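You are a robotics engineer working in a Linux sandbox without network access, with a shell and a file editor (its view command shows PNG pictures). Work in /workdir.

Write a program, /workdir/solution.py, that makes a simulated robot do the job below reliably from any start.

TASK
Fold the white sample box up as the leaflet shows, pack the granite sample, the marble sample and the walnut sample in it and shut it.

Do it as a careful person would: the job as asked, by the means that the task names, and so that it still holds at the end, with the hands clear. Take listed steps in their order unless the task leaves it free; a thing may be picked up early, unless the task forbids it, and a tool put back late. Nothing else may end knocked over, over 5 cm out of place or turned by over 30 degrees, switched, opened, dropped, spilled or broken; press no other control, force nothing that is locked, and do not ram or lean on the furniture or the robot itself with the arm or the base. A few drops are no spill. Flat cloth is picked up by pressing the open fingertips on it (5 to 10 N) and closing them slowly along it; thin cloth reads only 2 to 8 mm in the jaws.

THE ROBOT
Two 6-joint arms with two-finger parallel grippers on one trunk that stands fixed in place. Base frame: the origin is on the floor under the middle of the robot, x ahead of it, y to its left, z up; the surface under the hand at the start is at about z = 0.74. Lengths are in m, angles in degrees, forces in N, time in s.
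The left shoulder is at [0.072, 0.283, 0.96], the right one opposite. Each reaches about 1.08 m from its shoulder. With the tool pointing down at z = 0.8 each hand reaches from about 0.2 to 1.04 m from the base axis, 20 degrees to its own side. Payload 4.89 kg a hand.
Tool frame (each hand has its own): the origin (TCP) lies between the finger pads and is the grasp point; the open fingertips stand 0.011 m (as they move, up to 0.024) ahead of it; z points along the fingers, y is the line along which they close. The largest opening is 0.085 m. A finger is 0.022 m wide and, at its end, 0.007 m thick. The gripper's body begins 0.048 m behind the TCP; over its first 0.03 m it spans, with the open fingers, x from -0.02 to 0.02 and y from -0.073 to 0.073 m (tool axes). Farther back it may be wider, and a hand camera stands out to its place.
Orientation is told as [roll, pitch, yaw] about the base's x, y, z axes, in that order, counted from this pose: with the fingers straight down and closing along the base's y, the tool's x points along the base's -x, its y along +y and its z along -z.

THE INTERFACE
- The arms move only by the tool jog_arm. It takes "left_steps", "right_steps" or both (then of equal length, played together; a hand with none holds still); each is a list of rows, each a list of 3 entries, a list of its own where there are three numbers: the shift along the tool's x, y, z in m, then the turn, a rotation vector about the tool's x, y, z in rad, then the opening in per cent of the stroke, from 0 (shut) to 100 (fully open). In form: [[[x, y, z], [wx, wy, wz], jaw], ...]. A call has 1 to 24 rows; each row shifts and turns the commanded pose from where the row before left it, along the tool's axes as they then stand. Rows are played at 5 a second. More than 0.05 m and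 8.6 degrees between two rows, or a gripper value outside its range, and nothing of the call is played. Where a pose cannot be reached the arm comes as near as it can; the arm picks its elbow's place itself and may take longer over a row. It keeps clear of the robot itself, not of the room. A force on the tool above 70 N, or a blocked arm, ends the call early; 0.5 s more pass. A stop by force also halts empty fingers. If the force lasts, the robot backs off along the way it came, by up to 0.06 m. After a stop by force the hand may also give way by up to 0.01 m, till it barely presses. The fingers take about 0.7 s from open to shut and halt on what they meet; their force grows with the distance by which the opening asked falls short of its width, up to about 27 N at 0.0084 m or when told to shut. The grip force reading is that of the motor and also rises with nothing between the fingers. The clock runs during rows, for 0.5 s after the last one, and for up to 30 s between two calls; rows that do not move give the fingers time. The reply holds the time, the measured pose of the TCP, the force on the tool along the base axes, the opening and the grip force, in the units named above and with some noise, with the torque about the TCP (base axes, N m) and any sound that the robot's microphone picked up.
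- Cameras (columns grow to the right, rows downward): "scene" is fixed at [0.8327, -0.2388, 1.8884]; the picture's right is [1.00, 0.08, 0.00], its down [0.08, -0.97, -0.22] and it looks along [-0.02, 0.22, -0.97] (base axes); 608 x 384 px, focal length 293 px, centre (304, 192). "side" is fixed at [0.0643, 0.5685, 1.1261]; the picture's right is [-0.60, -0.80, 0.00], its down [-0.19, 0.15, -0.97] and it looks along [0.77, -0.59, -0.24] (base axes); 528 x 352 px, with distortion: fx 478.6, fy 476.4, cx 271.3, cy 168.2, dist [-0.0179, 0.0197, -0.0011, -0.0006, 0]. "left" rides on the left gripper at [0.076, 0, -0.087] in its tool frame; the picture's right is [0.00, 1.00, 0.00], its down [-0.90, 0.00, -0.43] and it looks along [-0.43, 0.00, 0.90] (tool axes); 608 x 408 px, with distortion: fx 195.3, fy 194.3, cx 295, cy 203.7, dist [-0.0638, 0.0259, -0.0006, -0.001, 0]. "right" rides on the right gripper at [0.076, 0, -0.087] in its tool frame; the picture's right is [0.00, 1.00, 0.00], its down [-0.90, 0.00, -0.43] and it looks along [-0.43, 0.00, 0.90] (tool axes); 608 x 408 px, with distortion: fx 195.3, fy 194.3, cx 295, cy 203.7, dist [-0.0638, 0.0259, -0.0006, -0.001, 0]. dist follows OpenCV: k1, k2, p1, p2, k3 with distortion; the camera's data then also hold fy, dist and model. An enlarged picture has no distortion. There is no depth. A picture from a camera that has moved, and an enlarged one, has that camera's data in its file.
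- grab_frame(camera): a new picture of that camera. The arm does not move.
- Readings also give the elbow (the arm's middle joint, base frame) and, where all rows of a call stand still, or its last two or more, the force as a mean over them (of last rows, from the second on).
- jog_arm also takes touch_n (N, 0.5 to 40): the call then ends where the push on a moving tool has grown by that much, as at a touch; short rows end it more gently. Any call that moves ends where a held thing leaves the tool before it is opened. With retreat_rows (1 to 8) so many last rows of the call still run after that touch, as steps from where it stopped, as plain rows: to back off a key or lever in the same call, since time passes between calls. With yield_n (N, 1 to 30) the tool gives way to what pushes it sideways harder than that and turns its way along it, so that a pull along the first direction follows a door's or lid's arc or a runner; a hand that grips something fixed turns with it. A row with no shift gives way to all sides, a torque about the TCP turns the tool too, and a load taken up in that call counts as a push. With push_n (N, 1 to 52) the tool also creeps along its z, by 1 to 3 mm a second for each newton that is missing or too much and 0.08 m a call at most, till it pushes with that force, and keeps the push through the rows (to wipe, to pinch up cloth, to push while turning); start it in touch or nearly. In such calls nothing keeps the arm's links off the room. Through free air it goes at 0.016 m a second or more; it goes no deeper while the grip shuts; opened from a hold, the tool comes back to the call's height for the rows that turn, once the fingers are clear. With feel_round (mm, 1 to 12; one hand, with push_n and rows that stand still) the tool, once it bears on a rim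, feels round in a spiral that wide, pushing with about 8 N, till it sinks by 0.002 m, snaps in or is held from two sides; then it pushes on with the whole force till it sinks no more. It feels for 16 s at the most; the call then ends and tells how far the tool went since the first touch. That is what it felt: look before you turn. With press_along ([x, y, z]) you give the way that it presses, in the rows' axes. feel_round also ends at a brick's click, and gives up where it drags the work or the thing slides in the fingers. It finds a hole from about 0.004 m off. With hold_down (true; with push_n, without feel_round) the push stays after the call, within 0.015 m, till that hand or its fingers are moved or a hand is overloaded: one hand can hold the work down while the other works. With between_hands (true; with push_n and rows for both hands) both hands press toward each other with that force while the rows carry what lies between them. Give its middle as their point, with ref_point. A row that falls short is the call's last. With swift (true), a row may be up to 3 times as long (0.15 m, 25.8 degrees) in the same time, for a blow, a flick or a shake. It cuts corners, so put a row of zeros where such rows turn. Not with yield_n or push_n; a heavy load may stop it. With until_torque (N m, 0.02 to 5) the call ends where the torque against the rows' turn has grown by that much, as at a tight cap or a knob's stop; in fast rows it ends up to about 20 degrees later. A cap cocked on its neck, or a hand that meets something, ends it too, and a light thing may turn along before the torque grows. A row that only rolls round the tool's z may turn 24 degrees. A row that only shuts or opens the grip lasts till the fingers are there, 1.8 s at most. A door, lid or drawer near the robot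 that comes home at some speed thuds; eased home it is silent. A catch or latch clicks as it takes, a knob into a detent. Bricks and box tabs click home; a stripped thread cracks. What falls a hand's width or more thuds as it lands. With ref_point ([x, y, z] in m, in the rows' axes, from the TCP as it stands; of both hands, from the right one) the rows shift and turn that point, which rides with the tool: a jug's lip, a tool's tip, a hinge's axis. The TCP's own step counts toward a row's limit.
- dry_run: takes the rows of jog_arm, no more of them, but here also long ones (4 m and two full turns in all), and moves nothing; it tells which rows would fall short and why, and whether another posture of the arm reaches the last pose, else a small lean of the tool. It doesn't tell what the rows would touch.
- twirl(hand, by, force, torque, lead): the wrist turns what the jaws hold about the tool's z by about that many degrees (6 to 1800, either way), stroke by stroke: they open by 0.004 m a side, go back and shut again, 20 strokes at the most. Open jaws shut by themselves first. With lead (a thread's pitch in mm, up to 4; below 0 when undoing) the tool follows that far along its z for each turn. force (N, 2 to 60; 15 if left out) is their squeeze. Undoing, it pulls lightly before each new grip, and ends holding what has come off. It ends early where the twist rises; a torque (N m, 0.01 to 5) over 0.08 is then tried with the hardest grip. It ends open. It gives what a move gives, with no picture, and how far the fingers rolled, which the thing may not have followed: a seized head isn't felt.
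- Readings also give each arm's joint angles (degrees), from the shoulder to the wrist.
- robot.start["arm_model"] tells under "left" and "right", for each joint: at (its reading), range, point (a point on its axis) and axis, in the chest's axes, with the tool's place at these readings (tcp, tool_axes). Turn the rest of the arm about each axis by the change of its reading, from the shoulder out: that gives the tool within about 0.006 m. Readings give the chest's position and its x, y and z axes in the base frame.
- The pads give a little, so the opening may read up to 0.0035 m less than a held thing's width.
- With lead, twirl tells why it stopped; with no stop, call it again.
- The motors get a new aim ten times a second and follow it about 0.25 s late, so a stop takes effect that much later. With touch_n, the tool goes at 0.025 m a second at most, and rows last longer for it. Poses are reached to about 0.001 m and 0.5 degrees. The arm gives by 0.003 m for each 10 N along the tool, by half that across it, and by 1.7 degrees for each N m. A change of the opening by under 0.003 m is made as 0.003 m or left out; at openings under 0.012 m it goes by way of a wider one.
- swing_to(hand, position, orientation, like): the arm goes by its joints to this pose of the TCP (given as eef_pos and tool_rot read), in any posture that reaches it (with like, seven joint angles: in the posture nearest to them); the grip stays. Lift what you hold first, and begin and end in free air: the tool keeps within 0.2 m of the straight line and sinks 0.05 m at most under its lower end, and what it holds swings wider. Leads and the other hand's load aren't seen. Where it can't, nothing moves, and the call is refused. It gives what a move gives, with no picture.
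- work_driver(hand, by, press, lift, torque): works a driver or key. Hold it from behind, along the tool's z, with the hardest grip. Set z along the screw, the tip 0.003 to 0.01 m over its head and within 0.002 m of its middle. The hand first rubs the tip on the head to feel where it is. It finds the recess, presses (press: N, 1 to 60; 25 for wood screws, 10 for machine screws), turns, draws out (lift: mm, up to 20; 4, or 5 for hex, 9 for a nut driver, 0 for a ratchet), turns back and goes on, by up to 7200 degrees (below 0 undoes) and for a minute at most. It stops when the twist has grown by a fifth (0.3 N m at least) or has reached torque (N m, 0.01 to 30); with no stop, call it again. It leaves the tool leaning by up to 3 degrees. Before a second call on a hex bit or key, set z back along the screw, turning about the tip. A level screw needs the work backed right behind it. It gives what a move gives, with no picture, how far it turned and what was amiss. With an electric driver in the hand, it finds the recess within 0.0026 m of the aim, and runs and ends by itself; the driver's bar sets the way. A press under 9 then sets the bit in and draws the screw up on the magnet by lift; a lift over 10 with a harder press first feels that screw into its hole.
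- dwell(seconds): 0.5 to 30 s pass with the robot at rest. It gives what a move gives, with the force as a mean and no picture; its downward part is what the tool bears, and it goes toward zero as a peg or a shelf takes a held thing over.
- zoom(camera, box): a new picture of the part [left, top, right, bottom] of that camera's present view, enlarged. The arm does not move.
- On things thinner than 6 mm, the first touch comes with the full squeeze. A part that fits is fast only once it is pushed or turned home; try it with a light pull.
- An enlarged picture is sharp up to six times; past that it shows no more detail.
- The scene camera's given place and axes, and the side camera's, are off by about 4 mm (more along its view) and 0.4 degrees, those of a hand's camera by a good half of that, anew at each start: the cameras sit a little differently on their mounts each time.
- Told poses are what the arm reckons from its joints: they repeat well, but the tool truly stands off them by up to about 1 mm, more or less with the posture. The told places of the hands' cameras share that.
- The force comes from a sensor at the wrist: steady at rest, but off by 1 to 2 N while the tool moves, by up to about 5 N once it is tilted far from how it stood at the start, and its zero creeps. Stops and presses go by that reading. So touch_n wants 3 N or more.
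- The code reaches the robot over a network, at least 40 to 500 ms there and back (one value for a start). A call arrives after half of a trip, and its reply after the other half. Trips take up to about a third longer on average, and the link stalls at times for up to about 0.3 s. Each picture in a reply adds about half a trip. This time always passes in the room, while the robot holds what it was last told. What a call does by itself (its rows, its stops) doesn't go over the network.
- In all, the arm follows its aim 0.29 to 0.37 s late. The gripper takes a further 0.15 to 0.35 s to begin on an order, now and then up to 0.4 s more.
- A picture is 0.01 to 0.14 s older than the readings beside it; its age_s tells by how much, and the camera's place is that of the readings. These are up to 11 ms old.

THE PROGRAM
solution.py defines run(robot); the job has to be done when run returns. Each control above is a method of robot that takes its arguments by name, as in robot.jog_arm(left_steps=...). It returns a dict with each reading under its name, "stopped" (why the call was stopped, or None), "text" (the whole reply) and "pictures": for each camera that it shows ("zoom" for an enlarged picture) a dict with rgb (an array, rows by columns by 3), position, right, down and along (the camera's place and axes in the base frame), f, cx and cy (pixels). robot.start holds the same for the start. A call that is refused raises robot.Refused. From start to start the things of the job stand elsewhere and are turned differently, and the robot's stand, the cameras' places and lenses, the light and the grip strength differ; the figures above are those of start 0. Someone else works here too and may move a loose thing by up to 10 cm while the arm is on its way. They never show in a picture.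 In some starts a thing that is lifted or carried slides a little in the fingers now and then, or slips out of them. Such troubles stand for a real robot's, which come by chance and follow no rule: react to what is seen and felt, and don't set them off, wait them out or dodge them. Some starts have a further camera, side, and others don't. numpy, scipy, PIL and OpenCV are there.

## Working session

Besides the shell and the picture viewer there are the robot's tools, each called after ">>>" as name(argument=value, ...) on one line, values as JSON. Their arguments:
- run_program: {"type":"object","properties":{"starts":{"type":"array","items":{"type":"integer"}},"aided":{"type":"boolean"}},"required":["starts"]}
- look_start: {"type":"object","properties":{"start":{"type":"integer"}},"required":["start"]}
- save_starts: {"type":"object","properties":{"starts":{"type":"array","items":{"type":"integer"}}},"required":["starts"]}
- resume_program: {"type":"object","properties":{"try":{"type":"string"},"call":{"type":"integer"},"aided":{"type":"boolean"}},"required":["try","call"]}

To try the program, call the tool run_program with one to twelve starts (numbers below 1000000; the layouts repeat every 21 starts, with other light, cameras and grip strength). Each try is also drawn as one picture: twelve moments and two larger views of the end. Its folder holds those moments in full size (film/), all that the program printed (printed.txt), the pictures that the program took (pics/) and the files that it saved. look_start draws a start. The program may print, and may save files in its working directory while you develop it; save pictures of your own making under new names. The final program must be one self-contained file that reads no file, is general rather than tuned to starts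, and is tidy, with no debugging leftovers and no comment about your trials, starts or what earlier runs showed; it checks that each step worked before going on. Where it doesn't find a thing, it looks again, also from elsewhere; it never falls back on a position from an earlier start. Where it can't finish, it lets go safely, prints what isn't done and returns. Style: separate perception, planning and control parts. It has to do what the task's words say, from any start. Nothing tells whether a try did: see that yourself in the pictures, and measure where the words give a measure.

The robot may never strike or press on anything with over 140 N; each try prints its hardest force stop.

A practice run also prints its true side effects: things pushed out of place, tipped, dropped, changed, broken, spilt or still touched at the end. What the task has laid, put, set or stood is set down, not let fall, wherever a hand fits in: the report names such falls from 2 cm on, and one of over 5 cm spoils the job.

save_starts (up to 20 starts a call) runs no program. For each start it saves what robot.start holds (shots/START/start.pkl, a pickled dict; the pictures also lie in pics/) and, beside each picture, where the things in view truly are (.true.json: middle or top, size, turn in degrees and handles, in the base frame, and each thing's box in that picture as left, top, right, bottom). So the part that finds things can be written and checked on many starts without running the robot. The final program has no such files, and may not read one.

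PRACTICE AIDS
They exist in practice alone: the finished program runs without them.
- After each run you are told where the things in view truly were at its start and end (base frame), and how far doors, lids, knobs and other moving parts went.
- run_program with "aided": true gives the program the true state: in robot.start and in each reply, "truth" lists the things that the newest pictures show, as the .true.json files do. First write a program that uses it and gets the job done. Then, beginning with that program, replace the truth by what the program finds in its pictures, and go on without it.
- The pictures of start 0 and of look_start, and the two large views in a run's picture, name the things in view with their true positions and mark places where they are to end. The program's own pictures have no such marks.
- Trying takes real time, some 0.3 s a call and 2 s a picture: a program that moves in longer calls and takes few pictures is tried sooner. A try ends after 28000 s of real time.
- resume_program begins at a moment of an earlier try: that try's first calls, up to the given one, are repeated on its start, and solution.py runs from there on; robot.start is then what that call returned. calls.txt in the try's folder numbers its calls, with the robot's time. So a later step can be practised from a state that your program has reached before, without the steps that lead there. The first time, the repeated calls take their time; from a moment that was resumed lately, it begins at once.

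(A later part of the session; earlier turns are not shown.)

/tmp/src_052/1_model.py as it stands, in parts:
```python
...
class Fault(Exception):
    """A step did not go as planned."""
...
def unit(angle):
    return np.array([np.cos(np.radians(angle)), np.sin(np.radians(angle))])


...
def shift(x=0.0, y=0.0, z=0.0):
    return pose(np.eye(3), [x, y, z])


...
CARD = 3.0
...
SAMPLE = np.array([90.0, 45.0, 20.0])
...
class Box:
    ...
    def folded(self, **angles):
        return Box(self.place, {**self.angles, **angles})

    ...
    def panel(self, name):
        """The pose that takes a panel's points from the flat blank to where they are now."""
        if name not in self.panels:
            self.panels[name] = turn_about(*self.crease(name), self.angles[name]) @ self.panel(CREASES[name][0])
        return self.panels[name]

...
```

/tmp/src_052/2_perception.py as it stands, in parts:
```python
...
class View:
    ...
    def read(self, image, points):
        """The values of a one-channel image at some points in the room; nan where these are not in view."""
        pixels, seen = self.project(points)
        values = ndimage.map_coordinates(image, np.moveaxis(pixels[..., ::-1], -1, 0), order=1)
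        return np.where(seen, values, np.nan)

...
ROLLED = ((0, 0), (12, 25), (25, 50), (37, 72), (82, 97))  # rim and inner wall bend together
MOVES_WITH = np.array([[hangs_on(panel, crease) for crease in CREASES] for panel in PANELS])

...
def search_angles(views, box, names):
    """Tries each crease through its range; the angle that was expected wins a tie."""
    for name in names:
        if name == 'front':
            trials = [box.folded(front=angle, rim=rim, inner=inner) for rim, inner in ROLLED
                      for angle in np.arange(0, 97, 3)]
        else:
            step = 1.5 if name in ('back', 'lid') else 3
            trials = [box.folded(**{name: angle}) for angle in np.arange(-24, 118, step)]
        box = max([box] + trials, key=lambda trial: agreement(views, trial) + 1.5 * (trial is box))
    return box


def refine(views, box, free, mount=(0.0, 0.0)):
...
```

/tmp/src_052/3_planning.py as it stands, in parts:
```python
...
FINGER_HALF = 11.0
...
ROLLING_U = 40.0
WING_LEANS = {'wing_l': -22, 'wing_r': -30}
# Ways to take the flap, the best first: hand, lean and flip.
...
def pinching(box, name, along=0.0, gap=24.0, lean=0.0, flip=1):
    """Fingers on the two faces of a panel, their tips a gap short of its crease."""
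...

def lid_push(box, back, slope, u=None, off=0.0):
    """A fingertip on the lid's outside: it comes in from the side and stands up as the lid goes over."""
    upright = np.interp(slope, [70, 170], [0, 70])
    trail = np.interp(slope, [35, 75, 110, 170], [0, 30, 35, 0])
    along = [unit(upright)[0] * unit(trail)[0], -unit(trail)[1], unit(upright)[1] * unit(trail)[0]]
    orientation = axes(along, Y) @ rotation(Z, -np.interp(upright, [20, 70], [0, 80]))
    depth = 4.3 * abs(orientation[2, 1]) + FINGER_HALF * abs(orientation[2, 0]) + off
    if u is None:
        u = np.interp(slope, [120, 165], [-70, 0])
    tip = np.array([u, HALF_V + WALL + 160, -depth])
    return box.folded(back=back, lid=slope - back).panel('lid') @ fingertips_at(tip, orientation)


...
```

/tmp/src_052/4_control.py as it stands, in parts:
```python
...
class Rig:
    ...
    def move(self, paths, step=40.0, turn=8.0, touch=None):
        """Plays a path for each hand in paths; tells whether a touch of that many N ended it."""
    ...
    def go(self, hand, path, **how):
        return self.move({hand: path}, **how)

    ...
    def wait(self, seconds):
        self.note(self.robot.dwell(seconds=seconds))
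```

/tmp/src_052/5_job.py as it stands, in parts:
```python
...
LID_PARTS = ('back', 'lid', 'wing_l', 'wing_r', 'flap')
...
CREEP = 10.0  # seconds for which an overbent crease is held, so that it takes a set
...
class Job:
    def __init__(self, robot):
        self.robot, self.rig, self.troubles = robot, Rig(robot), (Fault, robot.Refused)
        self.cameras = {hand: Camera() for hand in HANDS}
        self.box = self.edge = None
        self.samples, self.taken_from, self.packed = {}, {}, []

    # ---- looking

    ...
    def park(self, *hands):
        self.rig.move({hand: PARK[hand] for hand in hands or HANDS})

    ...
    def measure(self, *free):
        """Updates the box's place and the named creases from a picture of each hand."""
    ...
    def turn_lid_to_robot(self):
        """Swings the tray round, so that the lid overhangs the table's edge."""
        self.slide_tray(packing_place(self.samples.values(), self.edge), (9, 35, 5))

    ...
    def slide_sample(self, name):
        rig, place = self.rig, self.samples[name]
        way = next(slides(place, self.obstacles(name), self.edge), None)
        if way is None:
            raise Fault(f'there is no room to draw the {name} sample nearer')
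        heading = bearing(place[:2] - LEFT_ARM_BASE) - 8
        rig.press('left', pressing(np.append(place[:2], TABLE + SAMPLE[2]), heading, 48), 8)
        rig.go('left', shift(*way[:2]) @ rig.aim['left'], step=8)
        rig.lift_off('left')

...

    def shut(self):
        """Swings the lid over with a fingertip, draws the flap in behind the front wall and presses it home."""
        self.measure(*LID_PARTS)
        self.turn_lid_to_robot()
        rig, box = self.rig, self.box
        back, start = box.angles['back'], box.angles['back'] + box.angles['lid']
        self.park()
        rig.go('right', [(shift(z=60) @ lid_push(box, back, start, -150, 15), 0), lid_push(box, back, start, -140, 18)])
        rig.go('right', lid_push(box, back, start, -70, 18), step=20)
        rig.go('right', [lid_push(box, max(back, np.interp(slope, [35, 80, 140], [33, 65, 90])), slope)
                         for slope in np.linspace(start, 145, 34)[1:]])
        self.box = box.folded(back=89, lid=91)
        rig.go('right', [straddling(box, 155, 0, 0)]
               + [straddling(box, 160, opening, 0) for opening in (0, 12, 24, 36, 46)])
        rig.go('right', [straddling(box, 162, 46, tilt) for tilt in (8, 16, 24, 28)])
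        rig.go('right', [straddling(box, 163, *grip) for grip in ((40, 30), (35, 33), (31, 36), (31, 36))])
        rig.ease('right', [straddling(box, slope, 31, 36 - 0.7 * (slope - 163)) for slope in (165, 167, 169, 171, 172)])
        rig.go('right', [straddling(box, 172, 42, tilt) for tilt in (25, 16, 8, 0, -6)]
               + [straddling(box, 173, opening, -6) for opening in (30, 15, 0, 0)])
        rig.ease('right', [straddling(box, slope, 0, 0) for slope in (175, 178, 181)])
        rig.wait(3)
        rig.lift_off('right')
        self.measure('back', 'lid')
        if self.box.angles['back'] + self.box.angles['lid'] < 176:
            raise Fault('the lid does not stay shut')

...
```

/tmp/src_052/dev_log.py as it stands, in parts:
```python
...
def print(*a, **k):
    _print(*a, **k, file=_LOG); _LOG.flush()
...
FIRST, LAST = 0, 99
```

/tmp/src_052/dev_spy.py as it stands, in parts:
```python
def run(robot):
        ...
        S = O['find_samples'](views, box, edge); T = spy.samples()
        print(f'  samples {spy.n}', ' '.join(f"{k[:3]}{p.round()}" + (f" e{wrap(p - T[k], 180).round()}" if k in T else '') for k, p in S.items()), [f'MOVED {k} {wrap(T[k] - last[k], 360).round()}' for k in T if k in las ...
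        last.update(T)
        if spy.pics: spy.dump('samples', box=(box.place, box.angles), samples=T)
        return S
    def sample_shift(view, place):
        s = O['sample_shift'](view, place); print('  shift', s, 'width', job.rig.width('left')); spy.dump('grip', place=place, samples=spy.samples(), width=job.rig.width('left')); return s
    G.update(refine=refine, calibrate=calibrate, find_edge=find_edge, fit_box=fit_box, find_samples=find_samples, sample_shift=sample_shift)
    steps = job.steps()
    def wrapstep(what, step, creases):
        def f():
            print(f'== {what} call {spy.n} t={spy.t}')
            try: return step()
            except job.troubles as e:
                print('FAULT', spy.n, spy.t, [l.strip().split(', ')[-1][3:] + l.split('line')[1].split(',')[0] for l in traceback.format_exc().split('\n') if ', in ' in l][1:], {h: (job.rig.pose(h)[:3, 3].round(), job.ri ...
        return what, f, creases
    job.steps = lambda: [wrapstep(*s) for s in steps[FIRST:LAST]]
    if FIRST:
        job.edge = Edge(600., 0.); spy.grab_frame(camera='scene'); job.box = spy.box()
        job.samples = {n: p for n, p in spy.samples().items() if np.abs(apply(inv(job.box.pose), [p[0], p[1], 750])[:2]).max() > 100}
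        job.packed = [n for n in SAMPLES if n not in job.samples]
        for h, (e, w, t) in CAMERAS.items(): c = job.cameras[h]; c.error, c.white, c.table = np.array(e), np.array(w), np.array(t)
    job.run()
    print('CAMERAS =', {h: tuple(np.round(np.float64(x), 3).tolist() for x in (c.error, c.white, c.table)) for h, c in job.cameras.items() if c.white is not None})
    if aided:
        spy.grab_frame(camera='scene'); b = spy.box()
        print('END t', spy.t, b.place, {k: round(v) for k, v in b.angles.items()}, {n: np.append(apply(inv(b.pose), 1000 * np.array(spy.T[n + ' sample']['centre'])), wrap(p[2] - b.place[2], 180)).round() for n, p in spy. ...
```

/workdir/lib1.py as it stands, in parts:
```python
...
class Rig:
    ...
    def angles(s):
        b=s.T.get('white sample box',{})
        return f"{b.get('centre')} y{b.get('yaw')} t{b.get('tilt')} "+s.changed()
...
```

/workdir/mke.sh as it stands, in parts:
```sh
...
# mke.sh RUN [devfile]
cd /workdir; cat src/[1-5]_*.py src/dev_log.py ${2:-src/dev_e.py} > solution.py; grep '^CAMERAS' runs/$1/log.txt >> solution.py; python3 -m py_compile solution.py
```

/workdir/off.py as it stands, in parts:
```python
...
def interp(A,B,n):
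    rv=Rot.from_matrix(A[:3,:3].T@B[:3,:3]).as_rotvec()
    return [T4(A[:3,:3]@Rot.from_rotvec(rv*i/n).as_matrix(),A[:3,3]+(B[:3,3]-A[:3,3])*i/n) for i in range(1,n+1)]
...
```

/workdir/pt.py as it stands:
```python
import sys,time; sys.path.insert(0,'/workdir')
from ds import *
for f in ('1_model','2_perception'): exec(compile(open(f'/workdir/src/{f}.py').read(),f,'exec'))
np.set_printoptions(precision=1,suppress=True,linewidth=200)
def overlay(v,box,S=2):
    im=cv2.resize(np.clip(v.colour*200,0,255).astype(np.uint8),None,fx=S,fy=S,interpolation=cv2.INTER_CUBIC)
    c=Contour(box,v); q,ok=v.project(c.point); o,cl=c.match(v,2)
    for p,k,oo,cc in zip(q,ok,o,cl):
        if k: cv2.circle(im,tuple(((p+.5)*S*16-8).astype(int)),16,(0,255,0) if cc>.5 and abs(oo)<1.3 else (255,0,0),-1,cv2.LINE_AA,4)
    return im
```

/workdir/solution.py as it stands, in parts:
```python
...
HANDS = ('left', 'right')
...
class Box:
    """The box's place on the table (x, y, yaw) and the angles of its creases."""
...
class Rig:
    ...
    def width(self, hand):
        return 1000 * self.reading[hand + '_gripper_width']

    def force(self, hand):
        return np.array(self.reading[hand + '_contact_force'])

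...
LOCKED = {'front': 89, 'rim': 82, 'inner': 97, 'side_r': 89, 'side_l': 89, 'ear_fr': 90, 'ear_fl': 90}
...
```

```bash
cd /workdir; cut -c1-260 runs/053_start20/log.txt
```

```text
[ 746.3 -171.6   82.4] {'side_r': 89, 'side_l': 89, 'ear_fr': 90, 'ear_fl': 90, 'ear_br': 87.0, 'ear_bl': 86.4, 'front': 89, 'rim': 82, 'inner': 97, 'back': np.float64(36.767952233529876), 'lid': np.float64(-1.2769794352864094), 'wing_r': np.float64(0.67373662
grasp wing_l now=0.5 (age 0) back 36.5 lid -0.8 tilt 0 F [9.4 2.8 1.3] M [0.05, 0.28, 0.7] w 2.9 15.8 [ 747.  -173.    82.4]
cmd 100 wing_l now=98.5 (age 0) back 36.5 lid -1.8 tilt 0 F [ 0.3 -0.1 -1.4] M [0.07, -0.11, -0.16] w 3.1 16.5 [ 748. -172.   82.]
cmd 130 wing_l now=128.6 (age 0) back 36.9 lid -1.4 tilt 0 F [-0.6 -2.8 -1.4] M [-0.01, -0.08, -0.13] w 3.1 16.2 [ 748.  -173.    82.1]
cmd 150 wing_l now=143.3 (age 0) back 33.5 lid 0.0 tilt 1 F [-1.9 -2.8 -0.8] M [0.61, -0.2, -0.98] w 4.4 17.8 [ 748.  -173.    82.2]
  +10s wing_l now=143.6 (age 0) back 33.4 lid -0.2 tilt 1 F [-1.3 -3.7 -1. ] M [0.52, -0.21, -0.85] w 4.4 17.2 [ 749.  -173.    82.8]
cmd 157 wing_l now=142.0 (age 0) back 29.3 lid -1.2 tilt 4 F [-8.4 -7.8  3.5] M [1.08, -0.23, -1.83] w 7.3 21.0 [ 751.  -172.    83.3]
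cmd 164 wing_l now=140.8 (age 0) back 23.1 lid 0.3 tilt 7 F [-9.3 -8.2  4.4] M [1.37, -0.37, -2.44] w 9.6 20.3 [ 752.  -173.    84.2]
  +10s wing_l now=141.3 (age 0) back 21.2 lid 1.8 tilt 8 F [ -6.5 -10.    3.9] M [1.15, -0.47, -2.01] w 9.6 20.2 [ 754.  -172.    84.9]
released wing_l now=85.5 (age 0) back 21.2 lid -2.0 tilt 0 F [-0.5  0.4 -0.2] M [-0.06, -0.04, 0.0] w 34.1 0.1 [ 748.  -172.    82.4]
later wing_l now=85.5 (age 0) back 30.3 lid -2.0 tilt 0 F [-0.1  0.1  0.2] M [-0.01, -0.01, -0.01] w 34.1 0.1 [ 747. -172.   82.]
seen 85.20421837962088
grasp wing_r now=0.3 (age 0) back 30.2 lid -2.0 tilt 0 F [ 6.4 -1.7  1. ] M [0.24, 0.17, -0.49] w 2.9 16.0 [ 748.  -172.    82.4]
cmd 100 wing_r now=97.5 (age 0) back 30.2 lid -2.0 tilt 0 F [ 0.2  0.8 -0.9] M [-0.03, -0.12, 0.18] w 3.6 16.5 [ 749.  -172.    82.2]
cmd 130 wing_r now=127.7 (age 0) back 28.3 lid -1.4 tilt 0 F [ 0.   1.  -2.6] M [-0.14, -0.22, 0.09] w 3.1 16.4 [ 749.  -172.    82.1]
cmd 150 wing_r now=142.5 (age 0) back 27.2 lid -1.5 tilt 0 F [-0.8  3.3 -2.7] M [-0.52, -0.21, 0.55] w 4.4 18.2 [ 749.  -172.    81.8]
  +10s wing_r now=142.4 (age 0) back 27.2 lid -1.7 tilt 0 F [-0.9  3.4 -3.2] M [-0.46, -0.19, 0.45] w 4.7 17.9 [ 749.  -172.    82.1]
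cmd 157 wing_r now=140.3 (age 0) back 24.1 lid -3.7 tilt 3 F [-6.   8.4  0.4] M [-0.83, -0.02, 1.11] w 7.5 20.8 [ 750.  -172.    81.4]
cmd 164 wing_r now=138.9 (age 0) back 23.2 lid -8.0 tilt 4 F [-8.7 10.5  0.1] M [-1.04, -0.04, 1.26] w 10.4 20.9 [ 751.  -173.    81.1]
  +10s wing_r now=139.0 (age 0) back 21.9 lid -7.0 tilt 5 F [-6.1  9.9 -0.2] M [-0.97, -0.05, 1.16] w 10.4 20.4 [ 752. -174.   81.]
released wing_r now=84.1 (age 0) back 21.9 lid -2.0 tilt 0 F [ 0.  -0.6 -0.3] M [0.09, 0.0, 0.0] w 34.1 0.1 [ 749.  -173.    81.9]
later wing_r now=84.1 (age 11) back 28.1 lid -2.0 tilt 0 F [-0.6 -0.8 -0.1] M [0.11, -0.07, 0.02] w 34.1 0.1 [ 748. -173.   82.]
seen 83.55595980965127
```

```bash
cd /workdir && for r in 20 21 32 36 24; do echo == $r; grep "shut:" runs/052_start$r/trace.txt | head -13 | sed 's/ l  p=.* r\*/ r*/' | cut -c1-170; done
```

```text
== 20
290 862.4 ['shut:1570'] r* p=[ 445.9 -295.1  837.5] F=[5.5 0.9 0.8] w=0.0/16 
291 864.1 ['shut:1571'] r* p=[ 455.4 -225.   837.3] F=[4.9 1.  0.3] w=0.0/17 
292 869.8 ['shut:1572'] r* p=[ 687.8 -248.3  947.3] F=[1.6 0.6 1.1] w=0.0/17 
293 872.5 ['shut:1572'] r* p=[ 761.2 -217.7  913.1] F=[-5.6 -3.5 22.6] w=0.0/17 
294 875.6 ['shut:1575'] r* p=[ 806.2 -205.4  869.7] F=[-2.   0.2  1.2] w=46.0/0 
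295 877.5 ['shut:1577'] r* p=[ 820.4 -207.2  861.8] F=[-7.4 -0.7 16.3] w=47.3/0 
296 879.1 ['shut:1578'] r* p=[ 818.4 -208.1  858.3] F=[-4.  -2.  16.8] w=29.9/0 
297 880.7 ['shut:1579'] r* p=[ 820.3 -208.2  858.4] F=[-2.   1.3  4.2] w=30.7/0 row 4 (right hand): the force on the tool changed b
298 881.7 ['shut:1579'] l* p=[ 420.   680.3 1049.9] F=[ 0.3 -0.9 -0.3] w=85.3/0 r  p=[ 820.1 -208.3  858.6] F=[-1.8  1.4  4.3] w=30.7/0 
== 21
367 1110.5 ['shut:1570'] r* p=[ 446.5 -291.9  842. ] F=[-0.2 -0.4  1.1] w=0.0/23 
368 1112.3 ['shut:1571'] r* p=[ 456.5 -222.9  841.8] F=[-0.3 -0.4  1.2] w=0.0/23 
369 1118.2 ['shut:1572'] r* p=[ 688.4 -249.6  946.2] F=[-1.4  0.2  2.1] w=0.0/23 
370 1121.0 ['shut:1572'] r* p=[ 760.1 -220.5  915.2] F=[-10.1  -5.9  28.3] w=0.0/23 
371 1124.2 ['shut:1575'] r* p=[ 806.1 -208.5  869.1] F=[-1.4  0.1  0.7] w=45.5/0 
372 1127.1 ['shut:1577'] r* p=[ 819.4 -210.7  857.5] F=[-4.4  0.4  8.8] w=57.7/0 
373 1129.0 ['shut:1578'] r* p=[ 817.  -210.6  851.9] F=[-1.3 -0.9  4.4] w=30.7/0 
374 1130.7 ['shut:1579'] r* p=[ 817.9 -210.9  851.4] F=[-1.8 -0.5  3.9] w=30.7/0 row 4 (right hand): the force on the tool changed b
375 1132.0 ['shut:1579'] l* p=[ 420.1  679.4 1050.1] F=[ 0.2  0.7 -0.6] w=85.3/0 r  p=[ 817.2 -210.8  851.8] F=[-2.2 -0.1  3.7] w=30.4/0 
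== 32
293 855.1 ['shut:1570'] r* p=[ 453.1 -292.7  843. ] F=[-1.9  1.7 -3.1] w=0.0/30 
294 856.8 ['shut:1571'] r* p=[ 462.2 -223.7  843.1] F=[-2.   1.8 -3.8] w=0.0/30 
295 862.5 ['shut:1572'] r* p=[ 693.8 -247.8  946.4] F=[-3.   0.8 -3.1] w=0.0/30 
296 865.1 ['shut:1572'] r* p=[ 765.9 -215.6  901.7] F=[-3.4  0.3 -2.3] w=0.0/30 
297 868.2 ['shut:1575'] r* p=[ 810.1 -205.2  869.5] F=[-3.   1.3  0.7] w=46.8/0 
298 870.0 ['shut:1577'] r* p=[ 824.5 -207.5  852.9] F=[-2.4  3.3  0. ] w=46.4/0 
299 871.7 ['shut:1578'] r* p=[ 822.1 -207.1  850. ] F=[0.  4.2 0.4] w=29.6/1 
300 874.4 ['shut:1579'] r* p=[ 827.8 -208.   825. ] F=[-0.8  4.3  0.2] w=30.0/1 
301 877.2 ['shut:1580'] r* p=[ 799.6 -203.9  829.5] F=[-1.7  2.1 -0.4] w=0.0/30 
302 879.3 ['shut:1582'] r* p=[ 806.9 -205.1  807.8] F=[-1.7  2.2  0.1] w=0.0/27 
303 883.0 ['shut:1583'] l  p=[ 420.7  679.6 1051.8] F=[ 0.1 -0.4 -0.2] w=84.6/0 r  p=[ 806.8 -204.9  807.6] F=[-2.3  2.4 -0.3] w=0.0/27 
304 884.2 ['shut:1584'] r* p=[ 807.1 -204.8  827.1] F=[-2.1  2.8 -0.5] w=0.0/30 
305 885.7 ['shut:1584'] r* p=[ 807.  -204.8  928. ] F=[-2.1  2.6 -0.9] w=0.0/30 
== 36
316 953.5 ['shut:1570'] r* p=[ 453.1 -294.7  842.9] F=[1.4 0.8 1.6] w=0.0/23 
317 955.2 ['shut:1571'] r* p=[ 462.3 -224.7  842.9] F=[0.6 1.1 2.4] w=0.0/23 
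318 961.0 ['shut:1572'] r* p=[ 693.9 -247.9  946.3] F=[-0.3  0.8  1.3] w=0.0/23 
319 963.7 ['shut:1572'] r* p=[ 765.8 -215.1  901.2] F=[-1.1 -0.7  2.5] w=0.0/24 
320 966.8 ['shut:1575'] r* p=[ 810.3 -205.1  869. ] F=[-2.1  0.1  0.2] w=45.6/0 
321 968.7 ['shut:1577'] r* p=[ 824.6 -208.   853.1] F=[-0.1 -1.   0.8] w=45.6/0 
322 970.5 ['shut:1578'] r* p=[ 821.7 -206.9  850.2] F=[ 1.9 -1.3  0.8] w=31.2/1 
323 973.3 ['shut:1579'] r* p=[ 828.  -208.   824.3] F=[ 1.4 -0.6  1.4] w=31.2/2 
324 976.2 ['shut:1580'] r* p=[ 799.2 -204.4  828.2] F=[-0.1 -0.3  0.7] w=0.0/23 
325 978.4 ['shut:1582'] r* p=[ 806.6 -205.3  807.3] F=[-0.6 -0.3  1. ] w=0.0/19 
326 982.3 ['shut:1583'] l  p=[ 423.   678.5 1053.5] F=[-0.4 -0.3 -0.3] w=85.2/0 r  p=[ 806.5 -205.2  807. ] F=[-1.1 -0.3  0.4] w=0.0/19 
327 983.7 ['shut:1584'] r* p=[ 807.  -205.5  826.6] F=[-0.8 -0.5 -0.7] w=0.0/23 
328 985.2 ['shut:1584'] r* p=[ 806.7 -205.2  927.1] F=[-0.9 -0.7 -0.4] w=0.0/23 
== 24
330 889.6 ['shut:1570'] r* p=[ 448.5 -299.6  840.9] F=[ 1.6 -0.5  3.6] w=0.0/20 
331 891.1 ['shut:1571'] r* p=[ 457.5 -230.1  841.2] F=[ 0.5 -0.7  3.5] w=0.0/20 
332 896.6 ['shut:1572'] r* p=[ 690.4 -254.3  946.4] F=[0.2 0.1 2. ] w=0.0/20 
333 899.1 ['shut:1572'] r* p=[ 762.3 -221.3  901.9] F=[ 0.4 -1.1  1.9] w=0.0/20 
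334 902.0 ['shut:1575'] r* p=[ 806.8 -212.2  869. ] F=[-1.8  1.5  1.1] w=46.9/0 
335 903.7 ['shut:1577'] r* p=[ 821.3 -213.6  853.8] F=[ 0.  -0.8  0.1] w=46.9/0 
336 905.2 ['shut:1578'] r* p=[ 818.5 -213.4  850.1] F=[ 1.1 -2.6 -0.1] w=29.9/0 
337 907.6 ['shut:1579'] r* p=[ 824.7 -214.   824.3] F=[ 1.4 -1.5  0.1] w=30.3/1 
338 910.3 ['shut:1580'] r* p=[ 795.9 -210.4  829.4] F=[0.4 1.2 0.7] w=0.0/20 
339 912.2 ['shut:1582'] r* p=[ 804.1 -211.4  807.7] F=[-1.2 -0.4  1.4] w=0.0/15 
340 915.8 ['shut:1583'] l  p=[ 421.7  680.  1050.5] F=[-0.9  0.7  0.2] w=85.3/0 r  p=[ 804.1 -211.4  807.5] F=[-1.3 -0.2  1.4] w=0.0/15 
341 916.9 ['shut:1584'] r* p=[ 803.8 -211.2  827. ] F=[ 0.4  0.3 -0.8] w=0.0/19 
342 918.1 ['shut:1584'] r* p=[ 803.7 -211.2  927.4] F=[-0.5 -0.6 -0.4] w=0.0/20 
```

```bash
cd /workdir && python3 - <<'EOF'
import re
def sub(f, a, b):
    s = open(f).read(); assert s.count(a) == 1, (f, a, s.count(a)); open(f, 'w').write(s.replace(a, b))
P, J, E = 'src/3_planning.py', 'src/5_job.py', 'src/2_perception.py'
sub(P, '''def lid_push(box''', '''def squeezing(box, name, angle, off=0.0):
    """A fingertip on the outside of a wing at an angle, while the other finger closes in under the lid."""
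    gap, above = 26 * unit(angle) + CARD / 2 * unit(angle - 90)
    opening = above + CARD / 2 + np.interp(angle, [105, 135], [9, 0])
    gap += FINGER_HALF * abs(unit(WING_LEANS[name])[1]) + off
    grip = pinching(box.folded(**{name: 0}), name, 0, gap, WING_LEANS[name])
    return shift(*(above - opening / 2) * box.panel('lid')[:3, 2]) @ grip, opening


def lid_push(box''')
sub(P, "WING_LEANS = {'wing_l': -22, 'wing_r': -30}", "WINGS = {'right': 'wing_l', 'left': 'wing_r'}\nWING_LEANS = {'wing_l': -22, 'wing_r': -30}")
sub(J, '''    def shut(self):
        """Swings the lid over with a fingertip, draws the flap in behind the front wall and presses it home."""
        self.measure(*LID_PARTS)
        self.turn_lid_to_robot()
        rig, box = self.rig, self.box
        back, start = box.angles['back'], box.angles['back'] + box.angles['lid']
        self.park()
        rig.go('right', [(shift(z=60) @ lid_push(box, back, start, -150, 15), 0), lid_push(box, back, start, -140, 18)])
        rig.go('right', lid_push(box, back, start, -70, 18), step=20)
        rig.go('right', [lid_push(box, max(back, np.interp(slope, [35, 80, 140], [33, 65, 90])), slope)
                         for slope in np.linspace(start, 145, 34)[1:]])
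        self.box = box.folded(back=89, lid=91)
''', '''    def squeeze_wings(self):
        """Both hands press the wings' folds at once, harder each time, so that the wings clear the side walls."""
        rig, box = self.rig, self.box

        def both(angles, offs=(0,), height=0):
            return {hand: [squeezing(box, name, angle, off) for angle in angles for off in offs]
                    for hand, name in WINGS.items()}

        bend = min(155 + 4 * self.squeezes, 167)
        self.park()
        rig.move({hand: [(shift(z=60) @ there, opening), there] for hand, [(there, opening)] in both([90], [45]).items()})
        if rig.move(both(np.linspace(90, bend, 10)), step=5, touch=20):
            raise Fault('a hand met something')
        self.squeezes += 1
        rig.wait(CREEP)
        rig.move(both(np.linspace(bend, 90, 10)))
        rig.move(both([90], [30, 60]))
        self.park()
        self.measure(*LID_PARTS)

    def swing_lid(self):
        """Pushes the lid over with a fingertip till the wings are between the walls."""
        rig, box = self.rig, self.box
        back, start = box.angles['back'], box.angles['back'] + box.angles['lid']

        def swing(first, last, count):
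            return [lid_push(box, max(back, np.interp(slope, [35, 80, 140], [33, 65, 90])), slope)
                    for slope in np.linspace(max(first, start), max(last, start), count)]

        beside = [lid_push(box, back, start, -140, 18), lid_push(box, back, start, -70, 18)]
        self.park()
        rig.go('right', [(shift(z=60) @ lid_push(box, back, start, -150, 15), 0), beside[0]])
        rig.go('right', beside[1], step=20)
        rig.go('right', swing(start, 115, 25)[1:])
        if rig.go('right', swing(115, 145, 10), step=5, touch=10):
            rig.go('right', swing(125, start, 20) + beside[::-1])
            raise Fault('the lid jams on the walls')

    def shut(self):
        """Swings the lid over, draws the flap in behind the front wall and presses it home."""
        self.measure(*LID_PARTS)
        self.turn_lid_to_robot()
        for _ in range(2):
            self.squeeze_wings()
            if min(self.box.angles[name] for name in WINGS.values()) > 89:
                break
        self.swing_lid()
        rig, box = self.rig, self.box
        self.box = box.folded(back=89, lid=91)
''')
sub(J, "self.samples, self.taken_from, self.packed = {}, {}, []\n", "self.samples, self.taken_from, self.packed = {}, {}, []\n        self.squeezes = 0\n")
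sub(J, "heading, 48), 8)", "heading, 48), 8, SAMPLE[1])")
sub(E, '''            trials = [box.folded(**{name: angle}) for angle in np.arange(-24, 118, step)]
''', '''            trials = [box.folded(**{name: angle}) for angle in np.arange(-24, 118, step)]
        if name == 'back':
            slopes = np.arange(40, 184, 1.5)
            trials += [box.folded(back=back, lid=slope - back) for slope, back in zip(slopes, np.interp(slopes, *SWUNG))]
''')
sub(E, "MOVES_WITH = ", "SWUNG = ((40, 85, 140, 180), (38, 47, 85, 90))  # the slopes of a lid that has been swung over, and its back wall's\nMOVES_WITH = ")
EOF
QMIN=8 timeout 550 python3 fake.py all 0 4 9 2>&1 | tail -30
```

```text
start 0
  route 27 clear 65 72
  flap left (35, -1)
The samples are packed and the box is shut.
  t 960 calls 238 pics 47
start 4
  route 27 clear 36 32
  flap left (35, -1)
The samples are packed and the box is shut.
  t 962 calls 239 pics 47
start 9
  route 18 clear 60 66
  flap left (35, -1)
  slide walnut [931.  78. 243.] [-65.  26.   0.]
The samples are packed and the box is shut.
  t 976 calls 244 pics 48
```

```bash
cd /workdir && cat t_fit.py; cat ds.py; cat /tmp/v.py
```

```text
exec(open('/workdir/pt.py').read())
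_refine=refine; Q=[0]
def refine(*a):
    r=_refine(*a); Q[0]=r[2]; return r
def test(r,show=()):
    D=load(r); C={h:Camera() for h in HANDS}; ims=[]
    views=lambda d:[View(p,C[p['hand']]) for p in d['pics']]
    t=time.time(); V=views(D[0]); b=find_blank(V); q0=Q[0]; e0=b.place-D[0]['box'][0]
    V+=views(D[1]); b=calibrate(V,b); e=find_edge(V,b); S=find_samples(V,b,e)
    print(r,f'blank {q0:.2f} {Q[0]:.2f}',wrap(e0),wrap(b.place-D[0]['box'][0]),'edge',round(e.x,1),round(e.heading,1),'table',100*C['left'].table/C['left'].white,100*C['right'].table/C['right'].white,{k[:3]:wrap(p-D[0]['samples'][k],180) for k,p in S.items()},round(time.time()-t))
    for k,d in enumerate(D):
        if d['kind']!='box' or k<2: continue
        V=views(d); T=Box(*d['box']); t=time.time(); b=fit_box(V,Box(*d['guess']),d['free'])
        if b is None: print('  ',k,'NONE',round(Q[0],2)); continue
        bad={n:f'{b.angles[n]:.0f}/{T.angles[n]:.0f}' for n in CREASES if abs(b.angles[n]-T.angles[n])>(3 if n in d['free'] else 7)}
        print('  ',k,f'{Q[0]:.2f}',wrap(b.place-T.place),d['free'][:1],bad,f'{time.time()-t:.1f}s')
        if k in show: ims+=[overlay(v,b)[:620] for v in V]
    if ims: sheet(ims,2,.8)
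if __name__=='__main__':
    for r in sys.argv[1:]:
        r,*k=r.split(','); test(r,list(map(int,k)))
import pickle, glob, cv2, numpy as np
def load(f):
    out=[]
    with open(f if f.endswith('pkl') else f'/workdir/runs/{f}/data.pkl','rb') as fh:
        while 1:
            try: d=pickle.load(fh)
            except EOFError: break
            for p in d['pics']: p['rgb']=cv2.imdecode(p['png'],1)
            out.append(d)
    return out
def sheet(ims, cols, sc=1.0, name='m'):
    ims=[cv2.resize(i,None,fx=sc,fy=sc,interpolation=cv2.INTER_AREA if sc<1 else cv2.INTER_CUBIC) for i in ims]
    h=max(i.shape[0] for i in ims); w=max(i.shape[1] for i in ims)
    M=np.zeros((h*((len(ims)+cols-1)//cols),w*cols,3),np.uint8)
    for k,i in enumerate(ims):
        if i.ndim==2: i=np.dstack([i]*3)
        M[h*(k//cols):h*(k//cols)+i.shape[0],w*(k%cols):w*(k%cols)+i.shape[1]]=i
    cv2.imwrite(f'/workdir/pics/{name}.png',M[...,::-1]); print(M.shape)
exec(open('/workdir/pt.py').read())
import re
def cams(r):
    L=open(f'/workdir/runs/{r}/log.txt').read(); d=eval(re.search('CAMERAS = (.*)',L).group(1)); C={h:Camera() for h in HANDS}
    for h,(e,w,t) in d.items(): C[h].error,C[h].white,C[h].table=np.array(e),np.array(w),np.array(t)
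    return C
if __name__=='__main__':
  ims=[]
  for r,n in (('046_start2',306),('046_start8',301)):
    D=load(r); C=cams(r); d=[d for d in D if d['n']==n][0]; V=[View(p,C[p['hand']]) for p in d['pics']]
    ims+=[overlay(v,Box(*d['box']))[:620] for v in V]
  sheet(ims,2,.7)
```

```bash
cd /workdir && python3 - <<'EOF'
s=open('src/dev_spy.py').read()
s=s.replace("    steps = job.steps()\n","""    _wait = job.rig.wait
    def wait(seconds):
        _wait(seconds)
        if aided and job.packed:
            spy.grab_frame(camera='scene'); print('  held', spy.n, {k: spy.T[k]['now'] for k in LID_PARTS}, spy.box().place, [(job.rig.width(h), job.rig.force(h)) for h in HANDS])
    job.rig.wait = wait
    steps = job.steps()
""")
s=s.replace("job.box = spy.box()\n","job.box = spy.box()\n        if FIRST > 4: job.box = spy.box(Box([0, 0, 0], {**LOCKED, **GUESS})); job.rig.clicks = 2\n")
open('src/dev_spy.py','w').write(s)
s=open('src/dev_log.py').read()
if 'GUESS' not in s: open('src/dev_log.py','w').write(s+"GUESS = {}\n")
EOF
./mk.sh spy 8 99 && grep '^CAMERAS' runs/052_start20/log.txt >> solution.py
```

```text
(no output)
```

>>> resume_program(try="052_start20", call=186, aided=true)

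```text
start 20: the program ran to its end; ended at 1003 s after 151 calls; force stops 0; side effects: none; picture: runs/054_start20/film.png
truly, at the start (base frame, m): white sample box middle [0.811, -0.077, 0.741], turned -164.0 degrees; granite sample middle [0.678, 0.202, 0.75], turned -16.0 degrees; white sample box inside top [0.812, -0.078, 0.743], turned -164.0 degrees; marble sample middle [0.81, 0.19, 0.75], turned -116.0 degrees; walnut sample middle [0.953, 0.276, 0.75], turned -150.0 degrees; white sample box right back ear middle [0.732, -0.227, 0.741], turned to 0.0 degrees (shut 90.0, open 0.0); white sample box right side middle [0.698, -0.11, 0.741], turned to 0.0 degrees (shut 90.0, open 0.0); white sample box right lid wing middle [0.775, -0.342, 0.741], turned to 0.0 degrees (shut 90.0, open 0.0); white sample box back wall middle [0.846, -0.195, 0.741], turned to -0.0 degrees (shut 90.0, open 0.0); white sample box right front ear middle [0.663, 0.011, 0.741], turned to 0.0 degrees (shut 90.0, open 0.0); white sample box lid middle [0.879, -0.308, 0.741], turned to 0.0 degrees (shut 90.0, open 0.0); white sample box inner wall middle [0.763, 0.089, 0.741], turned to 0.0 degrees (shut 90.0, open 0.0); white sample box wall top middle [0.769, 0.066, 0.741], turned to 0.0 degrees (shut 90.0, open 0.0)
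truly, at the end (base frame, m): white sample box middle [0.747, -0.171, 0.741], turned 82.0 degrees; granite sample middle [0.775, -0.198, 0.753], turned 82.0 degrees; white sample box inside top [0.745, -0.171, 0.743], turned 82.0 degrees; marble sample middle [0.786, -0.13, 0.753], turned -98.0 degrees; walnut sample middle [0.697, -0.154, 0.753], turned 173.0 degrees
truly, parts that move: white sample box right back ear turns from 90 (shut) to 0 (open) degrees: 0 at the start, 0 to 89.7 on the way, 89.3 at the end; white sample box right side turns from 90 (shut) to 0 (open) degrees: 0 at the start, 0 to 89.9 on the way, 89.9 at the end; white sample box right lid wing turns from 90 (shut) to 0 (open) degrees: 0 at the start, 0 to 152.2 on the way, 89.8 at the end; white sample box back wall turns from 90 (shut) to 0 (open) degrees: -0 at the start, -0 to 90.6 on the way, 86.9 at the end; white sample box right front ear turns from 90 (shut) to 0 (open) degrees: 0 at the start, 0 to 0 on the way, 0 at the end; white sample box lid turns from 90 (shut) to 0 (open) degrees: 0 at the start, -3.2 to 92.1 on the way, 91.1 at the end; white sample box inner wall turns from 90 (shut) to 0 (open) degrees: 0 at the start, 0 to 98.1 on the way, 98.1 at the end; white sample box wall top turns from 90 (shut) to 0 (open) degrees: 0 at the start, 0 to 80.8 on the way, 80.8 at the end
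```

```bash
cd /workdir; cut -c1-330 runs/054_start20/log.txt; grep -E "squeeze|swing|shut" runs/054_start20/trace.txt | cut -c1-200
```

```text
== fold the left wing up call 1 t=580.9
  box 23 t=648.8 [ 747.4 -171.3   82.3] q0.83 err [-0.6  0.7 -0. ] side_r=90 side_l=91 ear_fr=90 ear_fl=90 ear_br=87 ear_bl=86 front=89 rim=81 inner=98 back=37 lid=-3 wing_l=85 {'wing_l': '74/85'}  
== fold the right wing up call 23 t=648.8
  box 44 t=716.4 [ 748.3 -171.5   82.2] q0.85 err [-0.7  1.5  0. ] back=34 wing_r=85   
== fold the flap up call 44 t=716.4
   DRY left hand would fall short: row 9 (row 9: joint 3 at its end (1 is at the shoulder); short by 0.008 m and 11.0 degrees; no clear posture reaches the l
  box 59 t=764.2 [ 746.9 -170.1   82.6] q0.83 err [-0.1  0.9 -0.1] back=28 lid=10 flap=85   
== pack the granite sample call 59 t=764.2
  samples 62 mar[810. 192. 153.] e[ 0.  2. -1.] wal[953. 277. 121.] e[0. 1. 1.] 
  samples 64 gra[678. 203.  73.] e[ 0.  1. -1.] mar[811. 191. 153.] e[ 1.  1. -1.] wal[955. 276. 121.] e[2. 0. 1.] 
  samples 67 gra[679. 204.  74.] e[1. 2. 0.] mar[811. 191. 154.] e[1. 1. 0.] 
  shift 0 width 45.199999999999996
== pack the marble sample call 75 t=800.3
  samples 78 mar[810. 191. 155.] e[0. 1. 1.] wal[953. 277. 122.] e[0. 1. 2.] 
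  samples 81 mar[810. 192. 153.] e[ 0.  2. -1.] 
  shift 0 width 45.199999999999996
== pack the walnut sample call 89 t=828.1
  samples 92 wal[953. 276. 120.] e[0. 0. 0.] 
  samples 95 wal[953. 277. 119.] e[ 0.  1. -1.] 
  shift 0 width 45.199999999999996
== shut the box call 103 t=856.6
  box 106 t=859.8 [ 747.  -170.2   82.5] q0.81 err [-0.   0.8 -0.2]  {'wing_l': '74/85'}  
  held 112 {'back': 27.0, 'lid': 9.7, 'wing_l': 147.7, 'wing_r': 148.0, 'flap': 84.7} [ 748.  -171.    82.2] [(15.6, array([4.2, 5.3, 2.7])), (15.100000000000001, array([ 1.3, -6.8,  0.8]))]
  box 118 t=902.3 [ 747.6 -170.    82.3] q0.80 err [-0.4  1.  -0. ] wing_r=89 wing_l=88   
  held 124 {'back': 25.8, 'lid': 8.7, 'wing_l': 154.1, 'wing_r': 151.7, 'flap': 84.7} [ 748.  -171.    82.3] [(13.5, array([3.3, 4.2, 1.7])), (13.5, array([ 3.9, -4. ,  1.4]))]
  box 130 t=945.1 [ 748.  -170.2   82.2] q0.81 err [-0.   0.8  0.1] back=26 lid=8 wing_r=90 wing_l=92   
  held 144 {'back': 88.2, 'lid': 92.1, 'wing_l': 91.6, 'wing_r': 89.8, 'flap': 87.7} [ 747.  -171.    82.1] [(85.3, array([-0.2, -1.1,  0.2])), (0.0, array([0. , 0.2, 1. ]))]
  box 149 t=996.5 [ 746.6 -170.2   82.2] q0.88 err [-0.4  0.8  0. ] ear_br=89 ear_bl=89 back=87 lid=91 flap=88 {'back': '93/87', 'lid': '85/91'}  
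The samples are packed and the box is shut.
CAMERAS = {'left': ([-1.303, 0.256, 3.053, -0.039, -0.073, -0.05], [147.15, 150.394, 149.973], [65.721, 75.305, 70.818]), 'right': ([-0.137, -1.353, 3.497, 0.205, 0.074, 0.013], [161.211, 165.056, 166.127], [72.578, 83.758, 79.651])}
END t 1002.9 [ 747. -171.   82.] {'side_r': 0, 'side_l': 0, 'ear_fr': 0, 'ear_fl': 0, 'ear_br': 0, 'ear_bl': 0, 'front': 0, 'rim': 0, 'inner': 0, 'back': 0, 'lid': 0, 'wing_r': 0, 'wing_l': 0, 'flap': 0} {'granite': array([-23., -31.,  13., -90.]), 'marble': array([ 46., -33.,  13., -90.]), 'walnut': array([10., 52., 13.,  1.])}
108 871.8 ['squeeze_wings:1588'] l* p=[548.4  22.4 832.7] F=[ 4.6 -1.8  0.6] w=36.4/0 r* p=[ 507.5 -305.1  830.8] F=[4.6 0.5 1.1] w=37.2/0 
109 876.6 ['squeeze_wings:1589'] l* p=[538.6 -43.2 831.2] F=[ 3.8 -0.5  1.3] w=16.1/3 r* p=[ 514.5 -237.7  828.8] F=[ 4.1 -1.5  0.4] w=14.8/3 row 18 (left hand): the held thing left the tool; t
110 877.6 ['squeeze_wings:1589'] l* p=[538.7 -43.9 831.3] F=[3.8 5.7 3. ] w=15.1/2 r* p=[ 515.  -238.   829.1] F=[ 0.9 -7.   1.1] w=15.1/3 
111 888.3 ['squeeze_wings:1592'] l  p=[538.8 -44.1 831.2] F=[4.2 5.3 2.7] w=15.6/2 r  p=[ 515.2 -237.8  829.1] F=[ 1.3 -6.8  0.8] w=15.1/3 
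113 891.5 ['squeeze_wings:1593'] l* p=[541.9 -22.6 832.2] F=[ 4.  -2.1  1.6] w=35.9/0 r* p=[ 513.8 -260.5  830.5] F=[4.3 0.  0.2] w=36.9/0 
114 892.7 ['squeeze_wings:1594'] l* p=[550.2  37.2 832.3] F=[ 4.  -2.   1.1] w=35.9/0 r* p=[ 506.2 -319.7  830.7] F=[4.6 0.2 1.2] w=36.9/0 
120 914.3 ['squeeze_wings:1588'] l* p=[546.1  22.8 828.3] F=[ 3.8 -2.2  1.3] w=36.9/0 r* p=[ 505.4 -303.4  826.8] F=[ 4.6  0.7 -0.2] w=36.4/0 
121 919.4 ['squeeze_wings:1589'] l* p=[534.9 -44.  826. ] F=[ 5.6 -0.5  1.7] w=13.3/3 r* p=[ 512.9 -235.1  824.4] F=[ 3.1 -0.3  0.9] w=13.5/3 row 18 (left hand): the held thing left the tool; t
122 920.4 ['squeeze_wings:1589'] l* p=[535.2 -44.1 826.4] F=[2.7 4.  1.8] w=13.5/3 r* p=[ 513.1 -235.3  824.6] F=[ 3.6 -4.6  1.3] w=13.5/4 
123 931.1 ['squeeze_wings:1592'] l  p=[535.4 -44.1 826.4] F=[3.3 4.2 1.7] w=13.5/3 r  p=[ 513.2 -235.2  824.6] F=[ 3.9 -4.   1.4] w=13.5/3 
125 934.3 ['squeeze_wings:1593'] l* p=[540.5 -20.6 828.7] F=[ 4.1 -1.8  1.5] w=35.6/0 r* p=[ 511.4 -259.3  826.7] F=[4.3 0.6 0.2] w=35.6/0 
126 935.6 ['squeeze_wings:1594'] l* p=[548.9  38.8 828.7] F=[ 4.6 -3.   1.4] w=35.6/0 r* p=[ 503.2 -319.2  827.1] F=[4.3 0.2 1. ] w=35.6/0 
132 956.1 ['swing_lid:1609'] l  p=[ 418.9  679.5 1050.8] F=[-0.3 -1.4 -0.1] w=85.3/0 r* p=[ 441.1 -293.2  829. ] F=[5.8 0.  0.1] w=0.0/17 
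133 957.8 ['swing_lid:1610'] l  p=[ 418.9  679.7 1050.7] F=[-0.3 -1.1 -0.2] w=85.3/0 r* p=[ 451.  -224.6  829. ] F=[4.6 0.4 0.8] w=0.0/17 
134 963.5 ['swing_lid:1611'] l  p=[ 418.9  679.6 1050.8] F=[-0.2 -1.4  0.1] w=85.3/0 r* p=[ 685.1 -249.9  948.1] F=[1.7 0.2 0.5] w=0.0/17 
135 969.2 ['swing_lid:1612'] l  p=[ 418.9  679.6 1050.7] F=[-0.1 -1.3  0.1] w=85.3/0 r* p=[ 755.8 -221.4  907.4] F=[1.2 0.8 1.5] w=0.0/17 
136 970.4 ['swing_lid:1612'] l  p=[ 419.   679.6 1050.7] F=[ 0.  -1.1  0.1] w=85.3/0 r* p=[ 760.  -218.2  903. ] F=[1.1 1.  1.8] w=0.0/17 
137 973.5 ['shut:1627'] l  p=[ 419.   679.5 1050.7] F=[-0.2 -2.  -0.4] w=85.3/0 r* p=[ 804.6 -207.9  870.5] F=[-1.  -0.1  0.6] w=46.3/1 
138 975.4 ['shut:1629'] l  p=[ 419.   679.6 1050.8] F=[ 0.  -2.  -0.3] w=85.3/0 r* p=[ 818.5 -209.9  854.9] F=[-0.5  1.2  1. ] w=46.3/0 
139 977.1 ['shut:1630'] l  p=[ 418.9  679.6 1050.8] F=[-0.3 -1.6  0.6] w=85.3/0 r* p=[ 816.4 -209.8  852. ] F=[2.1 0.3 2. ] w=31.2/2 
140 979.8 ['shut:1631'] l  p=[ 419.   679.6 1050.7] F=[-0.1 -1.2  0.3] w=85.3/0 r* p=[ 822.4 -210.7  825.8] F=[2.2 0.9 1.7] w=31.7/1 
141 982.7 ['shut:1632'] l  p=[ 419.   679.6 1050.7] F=[-0.1 -1.1  0.6] w=85.3/0 r* p=[ 793.7 -207.2  830.5] F=[-0.3  0.6 -0.3] w=0.0/16 
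142 984.8 ['shut:1634'] l  p=[ 419.   679.6 1050.7] F=[-0.1 -1.1  0.3] w=85.3/0 r* p=[ 801.1 -207.6  809.1] F=[0.7 0.  1.1] w=0.0/11 
143 988.5 ['shut:1635'] l  p=[ 418.9  679.6 1050.7] F=[-0.2 -1.1  0.2] w=85.3/0 r  p=[ 801.  -207.6  809.2] F=[0.  0.2 1. ] w=0.0/15 
145 990.0 ['shut:1636'] l  p=[ 418.9  679.6 1050.7] F=[-0.2 -1.1  0.2] w=85.3/0 r* p=[ 801.6 -207.8  828.7] F=[-0.3  0.7 -0.4] w=0.0/16 
146 991.5 ['shut:1636'] l  p=[ 418.9  679.5 1050.7] F=[-0.4 -0.8 -0.1] w=85.3/0 r* p=[ 801.2 -207.6  929. ] F=[0.2 0.1 0.4] w=0.0/16 
```

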